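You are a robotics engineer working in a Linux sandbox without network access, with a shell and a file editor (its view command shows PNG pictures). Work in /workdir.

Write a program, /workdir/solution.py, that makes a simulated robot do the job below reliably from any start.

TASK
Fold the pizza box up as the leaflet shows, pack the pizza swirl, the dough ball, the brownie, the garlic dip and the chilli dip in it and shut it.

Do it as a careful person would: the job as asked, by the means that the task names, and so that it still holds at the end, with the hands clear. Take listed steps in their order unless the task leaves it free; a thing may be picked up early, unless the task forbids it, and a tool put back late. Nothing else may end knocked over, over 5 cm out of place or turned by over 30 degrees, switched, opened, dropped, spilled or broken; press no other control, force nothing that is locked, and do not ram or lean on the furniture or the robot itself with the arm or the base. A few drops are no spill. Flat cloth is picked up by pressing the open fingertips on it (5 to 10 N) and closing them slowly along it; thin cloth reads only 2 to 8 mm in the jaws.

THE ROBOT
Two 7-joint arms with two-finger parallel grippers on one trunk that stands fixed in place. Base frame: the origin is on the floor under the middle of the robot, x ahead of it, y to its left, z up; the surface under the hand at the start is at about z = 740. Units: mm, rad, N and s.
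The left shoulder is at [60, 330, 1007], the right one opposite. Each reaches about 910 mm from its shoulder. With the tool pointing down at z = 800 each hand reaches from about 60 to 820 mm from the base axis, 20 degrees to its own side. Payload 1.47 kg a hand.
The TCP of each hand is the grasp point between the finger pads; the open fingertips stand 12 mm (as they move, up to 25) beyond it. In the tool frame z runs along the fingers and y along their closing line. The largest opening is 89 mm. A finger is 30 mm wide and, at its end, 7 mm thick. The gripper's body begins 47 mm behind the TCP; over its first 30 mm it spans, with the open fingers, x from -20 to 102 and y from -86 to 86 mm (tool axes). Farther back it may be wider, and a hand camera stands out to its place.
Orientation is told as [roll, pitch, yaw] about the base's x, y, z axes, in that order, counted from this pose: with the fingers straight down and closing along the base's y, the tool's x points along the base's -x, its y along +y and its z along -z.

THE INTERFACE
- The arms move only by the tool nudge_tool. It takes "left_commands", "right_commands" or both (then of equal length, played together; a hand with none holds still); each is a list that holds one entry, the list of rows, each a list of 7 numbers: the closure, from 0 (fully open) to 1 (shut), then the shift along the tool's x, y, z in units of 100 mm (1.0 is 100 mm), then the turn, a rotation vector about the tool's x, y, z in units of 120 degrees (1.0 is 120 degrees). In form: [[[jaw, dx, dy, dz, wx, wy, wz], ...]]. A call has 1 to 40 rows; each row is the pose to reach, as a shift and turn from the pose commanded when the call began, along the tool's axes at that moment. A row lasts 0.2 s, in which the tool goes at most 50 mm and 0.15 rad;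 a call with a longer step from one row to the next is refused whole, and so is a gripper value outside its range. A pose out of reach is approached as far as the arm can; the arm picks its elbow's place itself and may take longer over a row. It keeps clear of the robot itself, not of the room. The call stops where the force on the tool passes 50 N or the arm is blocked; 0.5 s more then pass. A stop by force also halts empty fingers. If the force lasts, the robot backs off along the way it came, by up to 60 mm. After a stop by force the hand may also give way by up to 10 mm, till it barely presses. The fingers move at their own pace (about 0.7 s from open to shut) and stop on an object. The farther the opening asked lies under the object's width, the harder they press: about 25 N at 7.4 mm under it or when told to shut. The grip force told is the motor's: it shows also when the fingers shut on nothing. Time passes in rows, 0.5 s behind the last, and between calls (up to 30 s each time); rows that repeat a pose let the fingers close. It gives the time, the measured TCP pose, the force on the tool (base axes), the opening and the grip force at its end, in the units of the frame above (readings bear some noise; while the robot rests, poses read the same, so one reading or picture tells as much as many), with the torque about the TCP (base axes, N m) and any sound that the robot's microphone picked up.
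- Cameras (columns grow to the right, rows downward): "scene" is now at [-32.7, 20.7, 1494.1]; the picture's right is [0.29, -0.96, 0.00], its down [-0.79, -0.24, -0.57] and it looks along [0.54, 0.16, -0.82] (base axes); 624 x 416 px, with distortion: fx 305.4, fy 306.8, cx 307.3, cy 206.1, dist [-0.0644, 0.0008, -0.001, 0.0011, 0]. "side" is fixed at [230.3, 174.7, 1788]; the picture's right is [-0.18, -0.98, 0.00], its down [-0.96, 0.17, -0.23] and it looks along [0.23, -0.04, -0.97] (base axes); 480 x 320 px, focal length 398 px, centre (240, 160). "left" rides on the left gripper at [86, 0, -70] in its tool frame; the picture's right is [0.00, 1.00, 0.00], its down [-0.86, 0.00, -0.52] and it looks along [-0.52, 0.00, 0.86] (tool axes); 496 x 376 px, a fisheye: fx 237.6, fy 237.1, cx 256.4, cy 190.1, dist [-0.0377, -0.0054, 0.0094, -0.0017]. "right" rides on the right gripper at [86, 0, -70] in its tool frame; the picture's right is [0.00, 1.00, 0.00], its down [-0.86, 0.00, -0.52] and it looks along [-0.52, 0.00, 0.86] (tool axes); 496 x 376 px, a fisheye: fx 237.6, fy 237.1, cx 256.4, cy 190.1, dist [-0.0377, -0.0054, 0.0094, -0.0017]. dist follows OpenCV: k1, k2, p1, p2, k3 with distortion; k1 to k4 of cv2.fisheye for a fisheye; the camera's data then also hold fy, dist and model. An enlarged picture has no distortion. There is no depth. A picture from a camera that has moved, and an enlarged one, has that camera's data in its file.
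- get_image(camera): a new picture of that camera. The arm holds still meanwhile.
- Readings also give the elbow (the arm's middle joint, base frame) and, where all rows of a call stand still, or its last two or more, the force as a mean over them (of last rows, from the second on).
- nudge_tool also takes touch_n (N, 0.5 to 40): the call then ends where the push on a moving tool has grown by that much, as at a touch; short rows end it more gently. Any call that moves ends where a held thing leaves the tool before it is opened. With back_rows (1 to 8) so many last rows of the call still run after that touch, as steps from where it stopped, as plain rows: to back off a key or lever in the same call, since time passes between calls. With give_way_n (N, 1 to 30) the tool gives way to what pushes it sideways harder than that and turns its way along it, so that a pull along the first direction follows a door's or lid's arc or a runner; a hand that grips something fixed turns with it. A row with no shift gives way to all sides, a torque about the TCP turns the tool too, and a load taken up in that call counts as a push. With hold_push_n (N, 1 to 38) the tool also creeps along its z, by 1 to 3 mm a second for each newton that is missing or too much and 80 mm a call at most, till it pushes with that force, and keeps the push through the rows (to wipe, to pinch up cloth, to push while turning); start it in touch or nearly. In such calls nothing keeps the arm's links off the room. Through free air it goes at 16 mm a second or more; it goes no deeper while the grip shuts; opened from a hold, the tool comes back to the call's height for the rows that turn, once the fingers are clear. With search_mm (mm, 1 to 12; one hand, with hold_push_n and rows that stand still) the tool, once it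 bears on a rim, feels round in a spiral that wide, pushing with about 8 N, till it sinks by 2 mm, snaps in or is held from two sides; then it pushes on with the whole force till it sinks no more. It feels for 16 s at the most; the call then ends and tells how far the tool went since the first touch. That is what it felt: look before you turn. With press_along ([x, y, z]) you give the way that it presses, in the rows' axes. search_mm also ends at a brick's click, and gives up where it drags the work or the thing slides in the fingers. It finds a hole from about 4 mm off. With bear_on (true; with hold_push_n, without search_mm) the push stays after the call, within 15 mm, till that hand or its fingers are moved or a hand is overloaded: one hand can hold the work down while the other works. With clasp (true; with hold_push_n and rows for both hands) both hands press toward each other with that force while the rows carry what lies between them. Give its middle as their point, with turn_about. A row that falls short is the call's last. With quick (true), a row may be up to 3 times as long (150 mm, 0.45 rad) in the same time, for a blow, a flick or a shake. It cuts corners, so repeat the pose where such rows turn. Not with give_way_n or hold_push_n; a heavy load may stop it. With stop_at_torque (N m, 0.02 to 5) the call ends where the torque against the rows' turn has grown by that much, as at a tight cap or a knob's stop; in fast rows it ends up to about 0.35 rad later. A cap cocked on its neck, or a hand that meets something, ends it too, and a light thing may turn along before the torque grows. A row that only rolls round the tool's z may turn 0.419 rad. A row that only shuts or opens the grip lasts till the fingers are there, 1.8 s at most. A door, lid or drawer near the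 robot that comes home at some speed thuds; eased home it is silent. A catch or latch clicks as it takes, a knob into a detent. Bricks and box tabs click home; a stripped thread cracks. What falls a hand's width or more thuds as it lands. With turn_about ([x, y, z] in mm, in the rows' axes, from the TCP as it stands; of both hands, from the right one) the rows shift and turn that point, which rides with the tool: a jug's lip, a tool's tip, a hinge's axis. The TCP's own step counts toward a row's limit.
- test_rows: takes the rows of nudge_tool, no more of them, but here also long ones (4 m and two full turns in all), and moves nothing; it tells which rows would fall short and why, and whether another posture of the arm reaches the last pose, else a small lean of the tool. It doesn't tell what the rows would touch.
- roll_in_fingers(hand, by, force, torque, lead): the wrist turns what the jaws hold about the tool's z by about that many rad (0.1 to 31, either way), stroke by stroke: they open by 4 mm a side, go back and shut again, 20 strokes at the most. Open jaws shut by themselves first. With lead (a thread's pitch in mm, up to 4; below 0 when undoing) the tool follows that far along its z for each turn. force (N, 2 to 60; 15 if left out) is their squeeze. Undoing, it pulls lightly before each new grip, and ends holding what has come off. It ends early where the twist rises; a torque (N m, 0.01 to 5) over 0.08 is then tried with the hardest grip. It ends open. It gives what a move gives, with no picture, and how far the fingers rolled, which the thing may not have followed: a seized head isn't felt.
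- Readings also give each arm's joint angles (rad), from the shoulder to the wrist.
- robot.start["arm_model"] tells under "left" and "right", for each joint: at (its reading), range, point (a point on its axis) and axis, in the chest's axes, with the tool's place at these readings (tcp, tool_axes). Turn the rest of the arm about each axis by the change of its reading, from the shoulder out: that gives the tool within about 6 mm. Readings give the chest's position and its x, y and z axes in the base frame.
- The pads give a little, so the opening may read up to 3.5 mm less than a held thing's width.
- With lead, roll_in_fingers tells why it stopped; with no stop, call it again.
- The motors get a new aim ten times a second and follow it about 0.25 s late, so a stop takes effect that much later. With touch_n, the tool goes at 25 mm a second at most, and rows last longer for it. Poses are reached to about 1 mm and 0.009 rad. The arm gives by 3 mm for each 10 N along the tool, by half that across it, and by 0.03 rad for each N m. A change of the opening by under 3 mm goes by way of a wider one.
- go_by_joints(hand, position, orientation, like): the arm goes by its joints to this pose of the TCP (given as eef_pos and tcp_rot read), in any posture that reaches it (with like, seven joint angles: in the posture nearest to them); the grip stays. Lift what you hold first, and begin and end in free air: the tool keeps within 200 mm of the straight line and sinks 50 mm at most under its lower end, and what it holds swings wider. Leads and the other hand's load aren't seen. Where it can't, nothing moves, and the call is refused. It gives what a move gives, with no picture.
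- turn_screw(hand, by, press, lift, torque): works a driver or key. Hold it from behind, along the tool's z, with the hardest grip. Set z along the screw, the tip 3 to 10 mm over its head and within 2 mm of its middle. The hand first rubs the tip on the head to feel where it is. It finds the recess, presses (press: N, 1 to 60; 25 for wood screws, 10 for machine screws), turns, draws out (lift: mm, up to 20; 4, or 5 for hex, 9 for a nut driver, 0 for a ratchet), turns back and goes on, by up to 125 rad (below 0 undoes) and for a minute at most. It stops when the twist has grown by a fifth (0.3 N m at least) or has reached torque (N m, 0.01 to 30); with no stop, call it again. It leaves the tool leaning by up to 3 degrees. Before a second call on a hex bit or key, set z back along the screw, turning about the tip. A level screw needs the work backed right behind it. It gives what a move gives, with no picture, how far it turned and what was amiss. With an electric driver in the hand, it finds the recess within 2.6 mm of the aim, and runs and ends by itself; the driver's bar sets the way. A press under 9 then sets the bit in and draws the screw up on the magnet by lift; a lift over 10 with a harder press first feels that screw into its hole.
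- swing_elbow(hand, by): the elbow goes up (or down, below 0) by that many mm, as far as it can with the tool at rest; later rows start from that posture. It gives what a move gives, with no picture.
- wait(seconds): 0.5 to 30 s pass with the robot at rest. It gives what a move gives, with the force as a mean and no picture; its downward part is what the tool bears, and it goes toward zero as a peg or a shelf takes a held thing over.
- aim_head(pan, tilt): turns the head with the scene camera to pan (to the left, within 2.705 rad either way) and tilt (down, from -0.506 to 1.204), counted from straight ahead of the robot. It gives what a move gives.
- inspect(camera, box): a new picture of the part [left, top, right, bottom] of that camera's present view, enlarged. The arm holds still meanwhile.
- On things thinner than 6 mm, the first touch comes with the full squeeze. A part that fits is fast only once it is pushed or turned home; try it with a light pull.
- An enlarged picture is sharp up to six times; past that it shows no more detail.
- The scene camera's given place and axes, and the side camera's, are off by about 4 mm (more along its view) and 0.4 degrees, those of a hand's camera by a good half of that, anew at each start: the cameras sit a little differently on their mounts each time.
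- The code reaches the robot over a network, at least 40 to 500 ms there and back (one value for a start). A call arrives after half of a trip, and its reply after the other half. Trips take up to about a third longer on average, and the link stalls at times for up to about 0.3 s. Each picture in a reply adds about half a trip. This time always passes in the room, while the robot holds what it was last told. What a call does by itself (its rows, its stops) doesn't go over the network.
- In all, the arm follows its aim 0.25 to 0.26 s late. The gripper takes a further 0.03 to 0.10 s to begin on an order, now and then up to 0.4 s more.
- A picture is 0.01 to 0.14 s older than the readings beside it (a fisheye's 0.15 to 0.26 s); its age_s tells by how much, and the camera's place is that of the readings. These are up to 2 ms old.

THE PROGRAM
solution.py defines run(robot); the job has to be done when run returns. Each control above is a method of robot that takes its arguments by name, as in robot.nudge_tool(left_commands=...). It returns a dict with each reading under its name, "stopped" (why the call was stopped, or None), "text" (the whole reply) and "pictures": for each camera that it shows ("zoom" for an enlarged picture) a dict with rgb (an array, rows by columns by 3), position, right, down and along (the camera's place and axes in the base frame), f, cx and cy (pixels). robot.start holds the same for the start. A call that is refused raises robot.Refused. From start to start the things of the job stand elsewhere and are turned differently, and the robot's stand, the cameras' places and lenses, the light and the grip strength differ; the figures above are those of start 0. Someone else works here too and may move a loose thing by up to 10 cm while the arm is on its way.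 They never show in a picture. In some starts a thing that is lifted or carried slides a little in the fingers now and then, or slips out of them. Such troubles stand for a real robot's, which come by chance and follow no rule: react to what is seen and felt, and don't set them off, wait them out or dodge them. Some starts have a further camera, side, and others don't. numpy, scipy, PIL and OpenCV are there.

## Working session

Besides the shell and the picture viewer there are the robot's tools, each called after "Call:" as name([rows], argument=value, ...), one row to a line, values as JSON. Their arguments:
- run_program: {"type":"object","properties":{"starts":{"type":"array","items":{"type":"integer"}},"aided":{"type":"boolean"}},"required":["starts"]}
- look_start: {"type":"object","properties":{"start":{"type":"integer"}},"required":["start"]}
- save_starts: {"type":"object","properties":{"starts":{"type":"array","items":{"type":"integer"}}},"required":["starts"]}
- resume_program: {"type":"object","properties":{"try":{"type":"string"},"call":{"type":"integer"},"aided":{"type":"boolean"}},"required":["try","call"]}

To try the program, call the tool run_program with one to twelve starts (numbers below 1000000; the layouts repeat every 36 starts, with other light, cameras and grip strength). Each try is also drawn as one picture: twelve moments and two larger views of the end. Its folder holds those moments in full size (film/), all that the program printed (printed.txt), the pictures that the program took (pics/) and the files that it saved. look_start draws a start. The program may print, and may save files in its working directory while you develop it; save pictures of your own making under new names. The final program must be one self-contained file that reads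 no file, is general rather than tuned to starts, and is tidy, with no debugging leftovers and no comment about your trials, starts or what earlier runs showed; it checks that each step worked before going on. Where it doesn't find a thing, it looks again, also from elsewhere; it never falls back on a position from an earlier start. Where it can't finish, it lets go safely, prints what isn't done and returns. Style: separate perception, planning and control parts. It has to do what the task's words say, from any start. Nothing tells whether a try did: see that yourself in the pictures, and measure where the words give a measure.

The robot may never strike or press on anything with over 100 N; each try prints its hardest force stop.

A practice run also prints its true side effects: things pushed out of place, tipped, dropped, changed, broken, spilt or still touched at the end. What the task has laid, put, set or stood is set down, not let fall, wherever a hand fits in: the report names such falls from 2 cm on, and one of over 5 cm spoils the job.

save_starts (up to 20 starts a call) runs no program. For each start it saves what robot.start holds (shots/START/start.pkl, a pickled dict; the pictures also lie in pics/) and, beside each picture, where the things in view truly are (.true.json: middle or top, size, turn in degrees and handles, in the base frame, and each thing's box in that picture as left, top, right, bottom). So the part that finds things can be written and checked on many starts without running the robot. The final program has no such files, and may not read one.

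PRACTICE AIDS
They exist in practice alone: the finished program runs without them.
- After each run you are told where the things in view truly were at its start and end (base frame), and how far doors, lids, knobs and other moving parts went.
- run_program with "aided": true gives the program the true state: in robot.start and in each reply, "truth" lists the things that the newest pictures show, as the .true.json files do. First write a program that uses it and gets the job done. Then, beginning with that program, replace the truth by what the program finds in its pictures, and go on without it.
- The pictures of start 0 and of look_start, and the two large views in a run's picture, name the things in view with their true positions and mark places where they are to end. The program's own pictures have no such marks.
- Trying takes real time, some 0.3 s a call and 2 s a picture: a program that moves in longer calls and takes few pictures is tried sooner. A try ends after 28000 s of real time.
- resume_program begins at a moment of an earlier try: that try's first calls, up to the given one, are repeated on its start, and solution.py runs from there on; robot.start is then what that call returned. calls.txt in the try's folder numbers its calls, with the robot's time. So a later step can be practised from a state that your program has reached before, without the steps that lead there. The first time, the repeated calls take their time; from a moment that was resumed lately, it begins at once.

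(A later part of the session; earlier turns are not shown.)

View /workdir/runs/082_start140/film.png

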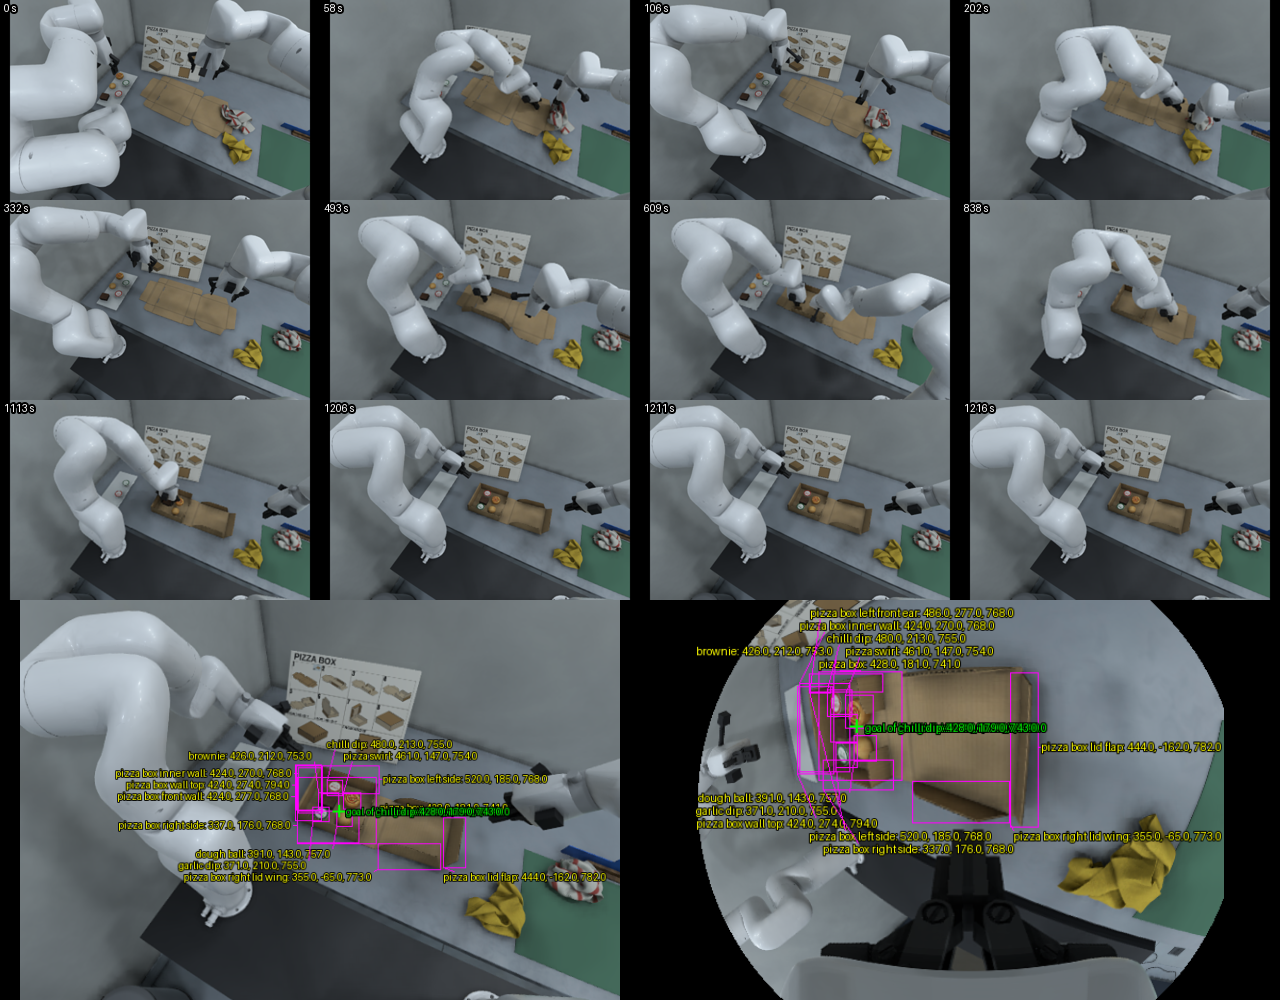

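View /workdir/runs/082_start135/film.png

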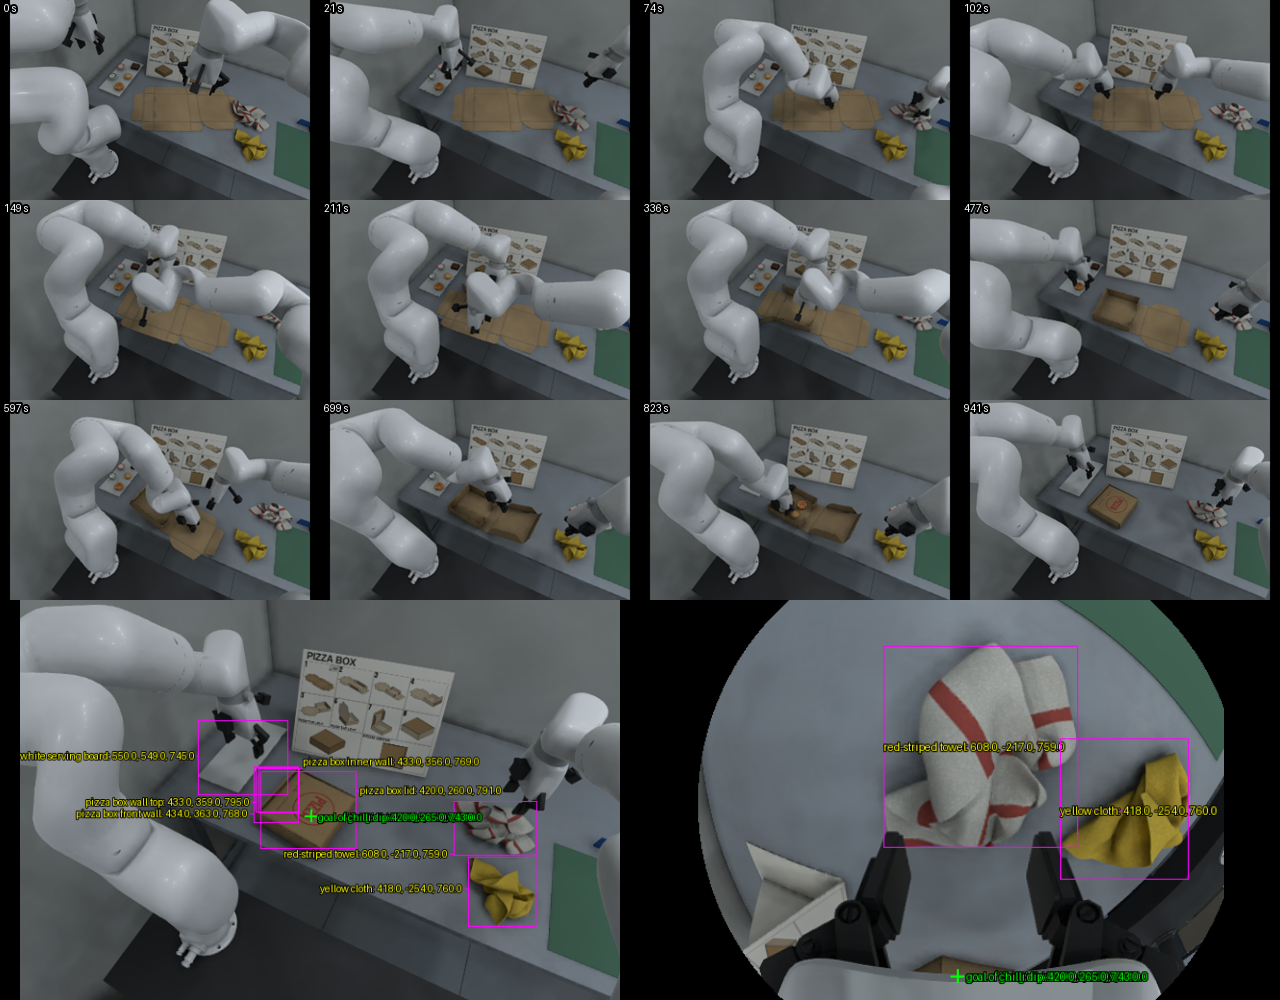

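```bash
cd /workdir && cp solution.py dev/solution_082.py && ls runs/082_start140 runs/082_start140/film && ls runs/082_start140/pics | wc -l && ls runs/082_start140/pics | tail -60 && tail -70 runs/082_start140/calls.txt | cut -c1-200
```

```text
runs/082_start140:
calls.txt
film
film.png
pics
printed.txt
solution.py

runs/082_start140/film:
00_0s.png
01_58s.png
02_106s.png
03_202s.png
04_332s.png
05_493s.png
06_609s.png
07_838s.png
08_1113s.png
09_1206s.png
10_1211s.png
11_1216s.png
516
779_right.json
779_right.png
780_scene.json
780_scene.png
782_zoom.json
782_zoom.png
783_left.json
783_left.png
784_right.json
784_right.png
785_scene.json
785_scene.png
786_zoom.json
786_zoom.png
787_left.json
787_left.png
788_right.json
788_right.png
789_scene.json
789_scene.png
791_zoom.json
791_zoom.png
792_left.json
792_left.png
793_right.json
793_right.png
794_scene.json
794_scene.png
795_zoom.json
795_zoom.png
796_left.json
796_left.png
797_right.json
797_right.png
798_scene.json
798_scene.png
800_zoom.json
800_zoom.png
801_left.json
801_left.png
802_right.json
802_right.png
803_scene.json
803_scene.png
804_zoom.json
804_zoom.png
805_left.json
805_left.png
806_right.json
806_right.png
807_scene.json
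807_scene.png
809_zoom.json
809_zoom.png
810_left.json
810_left.png
811_right.json
811_right.png
812_scene.json
812_scene.png
691 1148.5 s get_image
692 1152.4 s nudge_tool
693 1153.5 s wait
694 1153.7 s get_image
695 1155.7 s nudge_tool
696 1158.7 s nudge_tool
697 1159.6 s nudge_tool
698 1162.1 s nudge_tool
699 1163.1 s nudge_tool
700 1164.2 s nudge_tool
701 1167.6 s nudge_tool
702 1167.7 s inspect
703 1168.0 s get_image
704 1168.2 s get_image
705 1169.4 s nudge_tool
706 1170.6 s nudge_tool
707 1174.1 s nudge_tool
708 1175.7 s nudge_tool
709 1177.4 s nudge_tool
710 1179.0 s nudge_tool
711 1179.2 s inspect
712 1179.4 s get_image
713 1179.7 s get_image
714 1180.1 s get_image
715 1182.7 s nudge_tool
716 1182.9 s inspect
717 1183.1 s get_image
718 1183.4 s get_image
719 1186.0 s nudge_tool
720 1188.2 s nudge_tool
721 1189.9 s nudge_tool
722 1190.9 s swing_elbow
723 1193.8 s nudge_tool
724 1196.5 s nudge_tool
725 1196.7 s inspect
726 1196.9 s get_image
727 1197.2 s get_image
728 1197.7 s get_image
729 1199.9 s nudge_tool
730 1200.1 s inspect
731 1200.3 s get_image
732 1200.5 s get_image
733 1201.1 s get_image
734 1202.0 s inspect
735 1202.2 s get_image
736 1202.4 s get_image
737 1202.9 s get_image
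738 1204.8 s nudge_tool
739 1205.0 s inspect
740 1205.2 s get_image
741 1205.4 s get_image
742 1205.9 s get_image
743 1206.8 s inspect
744 1207.0 s get_image
745 1207.3 s get_image
746 1207.8 s get_image
747 1209.6 s nudge_tool
748 1209.7 s inspect
749 1210.0 s get_image
750 1210.2 s get_image
751 1210.8 s get_image
752 1211.6 s inspect
753 1211.9 s get_image
754 1212.1 s get_image
755 1212.6 s get_image
756 1214.4 s nudge_tool
757 1214.6 s inspect
758 1214.8 s get_image
759 1215.2 s get_image
760 1215.7 s get_image
```

```bash
cd /workdir && cat runs/082_start140/pics/791_zoom.json; echo; sed -n 395,560p runs/082_start140/calls.txt | awk '{printf "%s:%s:%s  ", $1,$2,$4}' | sed 's/nudge_tool/n/g; s/get_image/g/g; s/inspect/I/g'; echo; ls runs/082_start140/pics | grep zoom.png | tr '\n' ' '; grep -c inspect runs/082_start140/calls.txt
```

```text
{"position": [-36.4, 32.1, 1494.9], "right": [0.4399, -0.8981, 0.0], "down": [-0.7336, -0.3593, -0.5769], "along": [0.5181, 0.2537, -0.8168], "f": 1297.7, "cx": 185.3, "cy": 167.5, "age_s": 0.022}
395:662.6:n  396:665.6:n  397:666.7:n  398:668.8:n  399:670.0:n  400:674.0:n  401:674.9:n  402:676.8:n  403:678.9:n  404:680.8:n  405:682.3:n  406:684.6:n  407:686.6:n  408:689.9:n  409:691.9:n  410:692.0:I  411:692.2:g  412:692.5:g  413:697.2:n  414:697.3:I  415:697.5:g  416:697.8:g  417:699.8:n  418:703.6:n  419:703.7:I  420:704.0:g  421:704.2:g  422:708.4:n  423:709.2:n  424:710.9:n  425:712.8:n  426:714.6:n  427:716.3:n  428:716.5:I  429:716.7:g  430:718.6:n  431:720.5:n  432:722.0:n  433:725.5:n  434:727.4:n  435:729.2:n  436:731.1:n  437:732.9:n  438:734.6:n  439:736.7:n  440:738.7:n  441:744.8:n  442:746.0:n  443:748.4:n  444:748.5:I  445:748.8:g  446:749.0:g  447:751.4:n  448:752.2:n  449:753.2:n  450:754.9:n  451:756.5:n  452:758.0:n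  453:759.6:n  454:759.8:I  455:760.0:g  456:761.5:n  457:764.7:n  458:773.4:n  459:775.0:n  460:781.1:n  461:781.2:I  462:781.4:g  463:783.8:n  464:784.9:n  465:785.0:I  466:785.3:g  467:785.5:g  468:787.9:n  469:789.2:n  470:789.3:I  471:789.6:g  472:789.8:g  473:791.4:n  474:792.2:n  475:793.3:n  476:794.9:n  477:796.6:n  478:798.0:n  479:799.7:n  480:799.8:I  481:800.0:g  482:801.6:n  483:804.7:n  484:813.4:n  485:815.1:n  486:821.0:n  487:821.1:I  488:821.4:g  489:823.6:n  490:824.6:n  491:826.7:n  492:829.7:n  493:829.9:I  494:830.1:g  495:830.3:g  496:834.5:n  497:836.1:n  498:837.9:n  499:839.8:n  500:841.6:n  501:843.0:n  502:846.9:n  503:847.0:I  504:847.3:g  505:849.1:n  506:851.3:n  507:854.4:n  508:856.3:n  509:858.1:n  510:860.0:n  511:861.8:n  512:864.0:n  513:865.8:n  514:870.7:n  515:872.6:n  516:874.4:n  517:876.3:n  518:881.2:n  519:881.4:I  520:881.6:g  521:883.8:n  522:884.0:I  523:884.2:g  524:888.9:n  525:890.1:n  526:893.6:n  527:895.5:n  528:898.1:n  529:898.2:I  530:898.5:g  531:900.4:n  532:901.9:n  533:905.8:n  534:905.9:I  535:906.1:g  536:907.9:n  537:910.4:n  538:914.9:n  539:918.8:n  540:920.0:n  541:925.9:n  542:926.0:I  543:926.3:g  544:926.7:g  545:928.9:n  546:930.2:n  547:930.3:I  548:930.6:g  549:930.8:g  550:935.0:n  551:935.9:n  552:937.7:n  553:939.8:n  554:941.6:n  555:945.5:n  556:945.6:I  557:945.8:g  558:947.8:n  559:949.7:n  560:951.2:n  
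018_zoom.png 022_zoom.png 074_zoom.png 077_zoom.png 094_zoom.png 098_zoom.png 128_zoom.png 131_zoom.png 148_zoom.png 152_zoom.png 191_zoom.png 210_zoom.png 213_zoom.png 240_zoom.png 257_zoom.png 259_zoom.png 272_zoom.png 278_zoom.png 289_zoom.png 310_zoom.png 316_zoom.png 327_zoom.png 347_zoom.png 353_zoom.png 369_zoom.png 378_zoom.png 384_zoom.png 400_zoom.png 410_zoom.png 415_zoom.png 431_zoom.png 452_zoom.png 456_zoom.png 461_zoom.png 470_zoom.png 487_zoom.png 498_zoom.png 505_zoom.png 509_zoom.png 514_zoom.png 525_zoom.png 532_zoom.png 538_zoom.png 549_zoom.png 565_zoom.png 569_zoom.png 576_zoom.png 581_zoom.png 589_zoom.png 594_zoom.png 604_zoom.png 623_zoom.png 644_zoom.png 653_zoom.png 668_zoom.png 677_zoom.png 689_zoom.png 706_zoom.png 716_zoom.png 730_zoom.png 739_zoom.png 753_zoom.png 763_zoom.png 768_zoom.png 777_zoom.png 782_zoom.png 786_zoom.png 791_zoom.png 795_zoom.png 800_zoom.png 804_zoom.png 809_zoom.png 72
```

```bash
cd /workdir && cat src/p1_see.py
```

```text
# =============================================================================================
# Perception
# =============================================================================================

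class View:
    """One picture with its camera. `mounts` holds each camera's estimated mounting error."""

    def __init__(self, camera, picture, reading, arms, mounts):
        self.camera, self.data, self.mounts = camera, picture, mounts
        self.rgb = cv2.GaussianBlur(picture["rgb"].astype(np.float32), (0, 0), 0.7)
        self.warmth = (self.rgb[..., 0] - self.rgb[..., 2]) / (self.rgb.sum(-1) + 15)
        self.axes = np.array([picture[k] for k in ("right", "down", "along")], float)
        self.position = vec(*picture["position"])
        self.capsules = [c[:3] for c in robot_capsules(arms, reading) if c[3] != camera]

    def rays(self, points):
        error = self.mounts[self.camera]
        return ((points - self.position) @ self.axes.T - error[:3]) @ turn(error[3:], 1)

    def project(self, points):
        x, y, z = np.moveaxis(self.rays(points), -1, 0)
        data = self.data
        if data.get("model") == "fisheye":
            r = np.maximum(np.hypot(x, y), 1e-9)
            t = np.minimum(np.arctan2(r, z), 1.5)
            scale = t * (1 + sum(k * t ** (2 * i + 2) for i, k in enumerate(data["dist"]))) / r
            u, v = x * scale, y * scale
        else:
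            u, v = np.clip(x / np.maximum(z, 1), -1.8, 1.8), np.clip(y / np.maximum(z, 1), -1.8, 1.8)
            if "dist" in data:
                k1, k2, p1, p2, k3 = data["dist"]
                r2 = u * u + v * v
                radial = 1 + k1 * r2 + k2 * r2 ** 2 + k3 * r2 ** 3
                u, v = (u * radial + 2 * p1 * u * v + p2 * (r2 + 2 * u * u),
                        v * radial + p1 * (r2 + 2 * v * v) + 2 * p2 * u * v)
        return np.stack([data["f"] * u + data["cx"], data.get("fy", data["f"]) * v + data["cy"]], -1)

    def pixels_per_mm(self, points):
        return self.data["f"] / np.linalg.norm(points - self.position, axis=-1)

    def sees(self, points):
        """Which points lie in the picture and are not hidden by the robot."""
        size = np.array(self.rgb.shape[1::-1])
        pixels = self.project(points)
        ok = np.all((pixels > 3) & (pixels < size - 4), -1)
        if self.data.get("model") == "fisheye":
            ok &= unit(self.rays(points))[..., 2] > cos(58)
        sight = points - self.position
        length = np.linalg.norm(sight, axis=-1)
        sight = sight / length[..., None]
        for a, b, radius in self.capsules:
            for centre in np.linspace(a, b, int(2 * np.linalg.norm(b - a) / radius) + 2) - self.position:
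                depth = np.clip(sight @ centre, 0, length)
                ok &= centre @ centre - 2 * depth * (sight @ centre) + depth ** 2 > radius ** 2
        return ok

    @staticmethod
    def sample(image, pixels):
        grid = pixels.astype(np.float32).reshape(len(pixels), -1, 2)
        values = cv2.remap(image, grid, None, cv2.INTER_LINEAR, borderMode=cv2.BORDER_REPLICATE)
        return values.reshape(pixels.shape[:-1] + image.shape[2:])

    def cardness(self, frame):
        """A picture that is 1 on brown card and 0 on grey things, scaled by the levels near the box."""
        points = frame.to_base(np.mgrid[-200:200:8, -380:260:8, 2:3].reshape(3, -1).T)
        warmth = self.sample(self.warmth, self.project(points))[self.sees(points)]
        if len(warmth) < 50:
            return np.zeros_like(self.warmth)
        grey = np.percentile(self.warmth[self.rgb.sum(-1) > 100], 10)
        brown = grey + 0.18
        for _ in range(3):
            warm = warmth > (grey + brown) / 2
            grey = np.median(warmth[~warm]) if (~warm).sum() > 20 else grey
            brown = np.median(warmth[warm]) if warm.sum() > 20 else brown
        return (self.warmth - grey) / max(brown - grey, 0.12)

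    def colours(self, points):
        """log(R/B), log(R/G) and the log of the brightness at these points."""
        r, g, b = np.moveaxis(np.log(self.sample(self.rgb, self.project(points)) + 4), -1, 0)
        return np.stack([r - b, r - g, (r + g + b) / 3], -1)

    def silhouette(self, frame, angles, names):
        mask, places = np.zeros(self.warmth.shape, np.uint8), folded(angles)
        for name in names:
            for height in (0, CARD):
                pixels = self.project(frame.to_base(placed(places, name, PANELS[name].rim + height * Z)))
                cv2.fillPoly(mask, [np.round(pixels * 8).astype(np.int32)], 255, shift=3)
        return mask


def table_grid(xs, ys, height):
    """Base-frame points of a level grid; rows run along x."""
    return np.stack(np.broadcast_arrays(xs[:, None], ys[None, :], TABLE_Z + height), -1).astype(float)


def search_box(views, angles, guess, yaws, radius):
    """Coarse pose of the box: its shadow on the table plane is matched to where the card shows."""
    step, half = 4.0, 420
    xs = guess.x + np.arange(-half - radius, half + radius + 1, step)
    ys = guess.y + np.arange(-half - radius, half + radius + 1, step)
    grid, places = table_grid(xs, ys, CARD), folded(angles)
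    evidence = [((2 * np.clip(v.sample(v.cardness(guess), v.project(grid)), 0, 1) - 1) * v.sees(grid)).astype(np.float32)
                for v in views]
    best = (-np.inf, guess)
    for yaw in yaws:
        frame, score = Frame(guess.x, guess.y, yaw), 0
        for view, seen in zip(views, evidence):
            shape = np.zeros((int(2 * half / step) + 1,) * 2, np.float32)
            for name, panel in PANELS.items():
                points = frame.to_base(placed(places, name, panel.rim + CARD * Z))
                drop = np.maximum(view.position[2] - points[:, 2:], 20)
                shadow = view.position + (points - view.position) * (view.position[2] - TABLE_Z - CARD) / drop
                cells = (shadow - frame.origin + half)[:, 1::-1] / step
                cv2.fillPoly(shape, [np.round(cells).astype(np.int32)], 1)
            score = score + cv2.matchTemplate(seen, 2 * shape - cv2.dilate(shape, np.ones((11, 11))), cv2.TM_CCORR)
        i, j = np.unravel_index(np.argmax(score), score.shape)
        if score[i, j] > best[0]:
            best = (score[i, j], Frame(xs[i] + half, ys[j] + half, yaw))
    return best[1]


Edges = namedtuple("Edges", "view points normals pixels weights expected")


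def match_edges(view, frame, angles, firm, gate):
    """Finds in the picture the outline of the firm panels, within `gate` mm of where it is expected."""
    places, cardness = folded(angles), view.cardness(frame)
    low, high, outer, ahead = (np.concatenate([placed(places, n, offset(PANELS[n])) for n in firm]) for offset in (
        lambda p: p.rim, lambda p: p.rim + CARD * Z, lambda p: p.rim + p.normal,
        lambda p: p.rim + np.cross(Z, p.normal)))
    at_low, at_high, at_outer, at_ahead = (view.project(frame.to_base(p)) for p in (low, high, outer, ahead))
    normals = unit(at_ahead - at_low)[:, ::-1] * (1, -1)
    normals *= np.sign(np.sum(normals * (at_outer - at_low), 1))[:, None]
    upper = (np.sum(normals * (at_high - at_low), 1) > 0)[:, None]
    points, pixels = np.where(upper, high, low), np.where(upper, at_high, at_low)
    scale = view.pixels_per_mm(frame.to_base(points))
    span = np.maximum(2.5 * scale, 2.0)

    def along(image, offsets):
        return view.sample(image, pixels[:, None] + normals[:, None] * offsets[..., None])

    loose = view.silhouette(frame, angles, [n for n in PANELS if n not in firm])
    clear = view.sample(cv2.distanceTransform(255 - loose, cv2.DIST_L2, 3), pixels) > 10 * scale
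    keep = along(view.silhouette(frame, angles, firm), span[:, None] * vec(0.7, 1.5, 3)).max(1) < 128
    keep &= clear & view.sees(frame.to_base(points))
    offsets = np.maximum(gate * scale, 1.5)[:, None] * np.linspace(-1, 1, 25)
    level = along(cardness, offsets) - 0.5
    falls = (level[:, :-1] > 0) & (level[:, 1:] <= 0)
    falls &= (along(cardness, offsets - span[:, None]) > 0.65)[:, :-1]
    falls &= (along(cardness, offsets + span[:, None]) < 0.35)[:, 1:]
    i, k = np.arange(len(points)), np.argmin(np.where(falls, np.abs(offsets[:, :-1]), np.inf), 1)
    share = level[i, k] / np.maximum(level[i, k] - level[i, k + 1], 1e-6)
    found = pixels + normals * (offsets[i, k] + share * (offsets[i, k + 1] - offsets[i, k]))[:, None]
    ok = keep & falls.any(1)
    return Edges(view, points[ok], normals[ok], found[ok], 1 / np.hypot(0.4, 0.5 * scale[ok]), keep.sum())


def fit_box(views, angles, firm, guess, calibrate=False):
    """The pose that lays the model's outline on the pictures' edges, or None where they don't bear it out.

    With `calibrate`, the mounting errors of the cameras are fitted along with it.
    """
    mounts = views[0].mounts
    cameras = sorted({v.camera for v in views}) if calibrate else []
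    spread = np.concatenate([[30, 30, 10]] + [vec(3, 3, 3, 0.3, 0.3, 0.3) * (0.6 if c in HANDS else 1) for c in cameras])
    prior = np.r_[guess.x, guess.y, guess.yaw, np.zeros(6 * len(cameras))]
    values = np.concatenate([prior[:3]] + [mounts[c] for c in cameras])

    def misfit(trial, matches):
        for i, camera in enumerate(cameras):
            mounts[camera] = trial[3 + 6 * i:9 + 6 * i]
        frame = Frame(*trial[:3])
        errors = np.concatenate([np.sum((m.view.project(frame.to_base(m.points)) - m.pixels) * m.normals, 1) * m.weights
                                 for m in matches])
        return np.r_[errors / (1 + errors ** 2 / 2) ** 0.25 / 3, (trial - prior) / spread]

    for gate in (14, 8, 4, 2.5):
        matches = [match_edges(v, Frame(*values[:3]), angles, firm, gate) for v in views]
        result = least_squares(misfit, values, args=(matches,), x_scale=spread, max_nfev=12)
        values = result.x
    misfit(values, matches)
    doubt = np.sqrt(np.diag(np.linalg.inv(result.jac[:, :3].T @ result.jac[:, :3])))
    share = sum(len(m.points) for m in matches) / max(1, sum(m.expected for m in matches))
    return Frame(*values[:3]) if share > 0.45 and max(doubt[0], doubt[1], 3 * doubt[2]) < 1.0 else None


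def possible_angles(views, frame, angles, name, candidates):
    """The candidate angles at which a panel would not cover anything that shows as bare table."""
    pictures = [v.cardness(frame) for v in views]
    bare = []
    for angle in candidates:
        places = folded({**angles, name: angle})
        parts = [name] if "side" in name else [n for n in carried_by(name) if "wing" not in n or n == name]
        points = frame.to_base(np.concatenate([placed(places, n, PANELS[n].face) for n in parts]))
        misses = np.any([(v.sample(c, v.project(points)) < 0.3) & v.sees(points) for v, c in zip(views, pictures)], 0)
        bare.append(misses.mean())
    return candidates[np.array(bare) < min(bare) + 0.02]


def blur(image, sigma):
    return cv2.GaussianBlur(image, (0, 0), sigma)


def ramp(values, zero, one):
    return np.clip((values - zero) / (one - zero), 0, 1)


def flat_depth(frame, points):
    """How deep points of the table lie inside the flat blank's outline; negative outside."""
    cell, corner = 2.0, vec(-200, -430)
    mask = np.zeros((200, 350), np.uint8)
    for panel in PANELS.values():
        cv2.fillPoly(mask, [np.round((panel.outline - corner)[:, ::-1] / cell).astype(np.int32)], 1)
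    mask = cv2.morphologyEx(mask, cv2.MORPH_CLOSE, np.ones((5, 5)))
    depth = cv2.distanceTransform(mask, cv2.DIST_L2, 3) - cv2.distanceTransform(1 - mask, cv2.DIST_L2, 3)
    return cell * View.sample(depth, (frame.from_base(points)[..., :2] - corner)[..., ::-1] / cell)


def table_tints(views, frame):
    """For each camera, the colour of the bare table around the flat blank."""
    points = frame.to_base(np.mgrid[-190:190:5, -400:240:5, 0:1].reshape(3, -1).T)
    points = points[np.abs(flat_depth(frame, points) + 20) < 14]
    return {camera: np.median(np.concatenate([v.colours(points)[v.sees(points)] for v in views if v.camera == camera]), 0)
            for camera in {v.camera for v in views}}


class Room:
    """The table's near edge, the wall at its left end and what stands on it, seen while the blank lies flat."""

    CELL = 4.0

    def __init__(self, views, frame, tints):
        self.xs, self.ys = np.arange(80, 1000, self.CELL), np.arange(-600, 800, self.CELL)
        grid = table_grid(self.xs, self.ys, 0)
        depth = flat_depth(frame, grid)
        seen = [cv2.erode(v.sees(grid).astype(np.uint8), np.ones((3, 3))) > 0 for v in views]
        colours = [blur(v.colours(grid) - tints[v.camera], 0.8) for v in views]
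        self.edge, self.slope = self.find_edge(seen, colours, depth, frame)
        self.wall = self.find_wall(views)
        plain, odd = np.zeros(depth.shape), np.zeros(depth.shape)
        for visible, colour in zip(seen, colours):
            table = np.hypot(colour[..., 0], colour[..., 1]) < 0.045
            card = np.hypot(colour[..., 0] - 0.52, colour[..., 1] - 0.2) < 0.12
            between = (np.abs(colour[..., 1] - 0.385 * colour[..., 0]) < 0.03) & (colour[..., 0] < 0.6)
            usual = np.where(np.abs(depth) < 9, between, np.where(depth > 0, card, table))
            plain += visible & usual
            odd += visible & ~usual
        blocked = ((odd > 1.5 * plain) & (self.inland(grid) > 12)).astype(np.uint8)
        blocked = cv2.morphologyEx(blocked, cv2.MORPH_OPEN, np.ones((4, 4)))
        self.blocked = cv2.morphologyEx(blocked, cv2.MORPH_CLOSE, np.ones((7, 7)))
        self.distance = self.CELL * (cv2.distanceTransform(1 - self.blocked, cv2.DIST_L2, 5)
                                     - cv2.distanceTransform(self.blocked, cv2.DIST_L2, 5))

    def find_edge(self, seen, colours, depth, frame):
        """The farthest long line short of the blank's middle at which the picture turns from dark to light."""
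        usable = [visible & (depth < -8) for visible in seen]
        rise = sum(ok * np.clip(np.gradient(c[..., 2], axis=0), 0, 0.08) for ok, c in zip(usable, colours))
        rise = (rise / np.maximum(sum(usable), 1)).astype(np.float32)
        slopes, starts = np.linspace(-0.2, 0.2, 41), np.arange(100, frame.x - 20, 2.0)
        rows = (starts[:, None, None] + slopes[:, None] * self.ys - self.xs[0]) / self.CELL
        score = View.sample(rise, np.stack(np.broadcast_arrays(np.arange(len(self.ys)), rows), -1)).sum(-1)
        slope = np.argmax(score.max(0))
        line = score[:, slope]
        peaks = (line > 0.5 * line.max()) & (line >= np.roll(line, 1)) & (line >= np.roll(line, -1))
        return starts[peaks][-1], slopes[slope]

    def find_wall(self, views):
        """The y of the wall's foot: the farthest dark line that the left hand sees; far off if there is none."""
        ys = np.arange(400, 900, 2.0)
        grid = table_grid(self.edge + np.arange(30, 500, 8.0), ys, 0)
        dips = []
        for view in (v for v in views if v.camera == "left"):
            hidden = ~view.sees(grid)
            light = np.ma.median(np.ma.array(view.colours(grid)[..., 2], mask=hidden | (hidden.mean(0) > 0.7)), axis=0)
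            dips.append(np.minimum(light[:-36], light[36:]) - light[18:-18])
        dip = np.ma.mean(np.ma.stack(dips), axis=0).filled(0)
        peaks = (dip > max(0.1, 0.6 * dip.max())) & (dip == maximum_filter1d(dip, 25))
        return ys[18:-18][peaks][-1] + 4 if peaks.any() else ys[-1]

    def inland(self, points):
        """How far points lie beyond the table's near edge."""
        return points[..., 0] - self.edge - self.slope * points[..., 1]

    def overlaps(self, frame, depth):
        """For each thing that reaches this deep into the flat blank's outline, those of its points, in the box frame."""
        grid = table_grid(self.xs, self.ys, 0)
        count, things = cv2.connectedComponents(self.blocked * (flat_depth(frame, grid) > depth))
        return [frame.from_base(grid[things == i]) for i in range(1, count)]

    def middle_of_heap(self, point, radius=70):
        """The middle of the thing that lies at this point."""
        cells = table_grid(self.xs, self.ys, 0)[self.blocked > 0]
        for _ in range(8):
            point = cells[np.linalg.norm(cells - point, axis=1) < radius].mean(0)
        return point

    def clearance(self, points):
        """How far points lie from the nearest thing on the table."""
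        i = np.clip(np.round((points[..., 0] - self.xs[0]) / self.CELL).astype(int), 0, len(self.xs) - 1)
        j = np.clip(np.round((points[..., 1] - self.ys[0]) / self.CELL).astype(int), 0, len(self.ys) - 1)
        return self.distance[i, j]


Sighting = namedtuple("Sighting", "point yaw score")


def food_likeness(name, colour, cell):
    """How much each pixel looks like the top of this food, or like the rim of this dip."""
    if name in ("pizza swirl", "dough ball"):
        colour = blur(colour, 2 / cell)
    warm, red, light = np.moveaxis(colour, -1, 0)
    redder_than_card = red - 0.385 * warm
    if name == "pizza swirl":
        return ramp(warm, 0.62, 0.85) * ramp(red, 0.28, 0.36)
    if name == "dough ball":
        return ramp(warm, 0.54, 0.66) * ramp(redder_than_card, 0.025, -0.005) * ramp(red, 0.17, 0.21)
    if name == "brownie":
        dark, on_card = ramp(light - blur(light, 40 / cell), -0.15, -0.4), ramp(blur(warm, 40 / cell), 0.3, 0.4)
        return ramp(redder_than_card, 0.03, 0.07) * np.maximum(dark, on_card * ramp(redder_than_card, 0.4, 0.3))
    return ramp(-red, 0.02, 0.14) if name == "garlic dip" else ramp(redder_than_card, 0.06, 0.2)


def food_pattern(name, yaw, cell):
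    """A filter that adds up what belongs to the food and takes off what lies beside it."""
    food = FOODS[name]
    x, y = cell * np.mgrid[-int(44 / cell):int(44 / cell) + 1, -int(44 / cell):int(44 / cell) + 1]
    beyond = np.hypot(x, y) - food.length / 2
    if name == "brownie":
        beyond = np.maximum(abs(x * cos(yaw) + y * sin(yaw)) - food.length / 2,
                            abs(y * cos(yaw) - x * sin(yaw)) - food.width / 2)
    own = ramp(beyond, 0, -2) * (ramp(beyond, -7, -5) if "dip" in name else 1)
    beside = ramp(beyond, -1, 1) * (beyond < 8) + ((beyond < -9) if "dip" in name else 0)
    return (own / own.sum() - beside / beside.sum()).astype(np.float32)


def find_food(views, tints, name, around, radius, ground=BOARD):
    """The best sighting of a food within `radius` of a base-frame point, or None."""
    cell, food = 1.0 if radius < 100 else 2.0, FOODS[name]
    xs, ys = (c + np.arange(-radius - 45, radius + 46, cell) for c in around[:2])
    grid = table_grid(xs, ys, ground + food.height * (1 if "dip" in name else 0.55))
    likeness, weight = 0, 1e-6
    for view in views:
        sharpness = view.sees(grid) * view.pixels_per_mm(grid) ** 2
        likeness = likeness + sharpness * food_likeness(name, view.colours(grid) - tints[view.camera], cell)
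        weight = weight + sharpness
    likeness = (likeness / weight).astype(np.float32)
    best = None
    for yaw in (range(0, 180, 3 if radius < 100 else 15) if name == "brownie" else [0]):
        score = cv2.filter2D(likeness, -1, food_pattern(name, yaw, cell), borderType=cv2.BORDER_CONSTANT)
        score[np.hypot(grid[..., 0] - around[0], grid[..., 1] - around[1]) > radius] = 0
        i, j = np.unravel_index(np.argmax(score), score.shape)
        if score[i, j] > (best.score if best else 0.42):
            best = Sighting(grid[i, j], yaw, score[i, j])
    return best


class Eyes:
    """Takes the pictures and keeps track of the box: its pose and the angles of its creases."""

    def __init__(self, robot, arms):
        self.robot, self.arms, self.reading = robot, arms, robot.start
        self.mounts = {camera: np.zeros(6) for camera in ("scene",) + HANDS}
        self.frame, self.angles, self.firm, self.lid_down = Frame(450, 100, 0), {}, list(PANELS), False
        self.tints, self.room, self.scene = {}, None, None

    def view(self, camera):
        picture = self.robot.get_image(camera=camera)["pictures"][camera]
        view = View(camera, picture, self.reading, self.arms, self.mounts)
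        if camera == "scene":
            self.scene = view
        return view

    def close_up(self, points):
        """An enlarged scene picture that holds these base-frame points."""
        size = np.array(self.scene.rgb.shape[1::-1])
        pixels = self.scene.project(points)
        half = size / 2 * np.clip(np.max(np.ptp(pixels, axis=0) / size) * 1.15, 0.17, 1)
        middle = np.clip((pixels.min(0) + pixels.max(0)) / 2, half, size - half)
        reply = self.robot.inspect(camera="scene", box=[int(v) for v in np.r_[middle - half, middle + half]])
        return View("scene", reply["pictures"]["zoom"], self.reading, self.arms, self.mounts)

    def model(self):
        """The creases' angles and the panels that can be measured by. Pressing the lid flat may tip the tray up."""
        if self.lid_down and "back wall" in self.angles:
            return {**self.angles, "back wall": 0, "lid": 0}, [n for n in carried_by("lid") if n == "lid" or n not in self.angles]
        return self.angles, self.firm

    def box_views(self, hands=HANDS):
        angles, firm = self.model()
        outline = np.concatenate([placed(folded(angles), name, PANELS[name].rim) for name in firm])
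        return [self.close_up(self.frame.to_base(outline))] + [self.view(hand) for hand in hands]

    def find_blank(self):
        """Searches the table for the flat blank; tells whether it was found."""
        views = [self.view(camera) for camera in self.mounts]
        guess = search_box(views, {}, self.frame, np.arange(-88, 89, 4), 360)
        frame = fit_box(views, {}, self.firm, guess, calibrate=True)
        self.frame = frame or self.frame
        return views if frame else None

    def calibrate(self, views):
        """Fits the cameras' mounts to pictures of the flat blank, and maps the table around it."""
        frame = fit_box(views, {}, self.firm, self.frame, calibrate=True)
        if frame:
            self.frame, self.tints = frame, table_tints(views, frame)
            self.room = Room(views, frame, self.tints)
        return frame is not None

    def locate(self, cameras=HANDS, held=False):
        """Measures the box's pose anew and gives the pictures.

        A box that is held down keeps its pose if too little of it shows. A free one is searched for; None if in vain.
        """
        views = self.box_views(cameras)
        frame = fit_box(views, *self.model(), self.frame)
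        if held and (frame is None or frame.gap(self.frame) > 25):
            return views
        if frame is None:
            wide = [self.view("scene")] + views[1:]
            guess = search_box(wide, self.angles, self.frame, self.frame.yaw + np.arange(-42, 43, 3), 140)
            frame = fit_box(wide, self.angles, self.firm, guess)
        self.frame = frame or self.frame
        return views if frame else None

    def angle_range(self, views, name, lowest=0, highest=130):
        """The least and the greatest angle at which the pictures allow a panel to stand."""
        allowed = possible_angles(views, self.frame, self.model()[0], name, np.arange(lowest, highest + 1, 2))
        return allowed.min(), allowed.max()

    def mark(self, angles, firm=False):
        """Notes new angles of creases, and whether those panels stand exactly enough to measure the box by."""
        self.angles.update(angles)
        moved = [n for name in angles for n in carried_by(name)]
        self.firm = [n for n in self.firm if n not in moved] + (list(angles) if firm else [])
```

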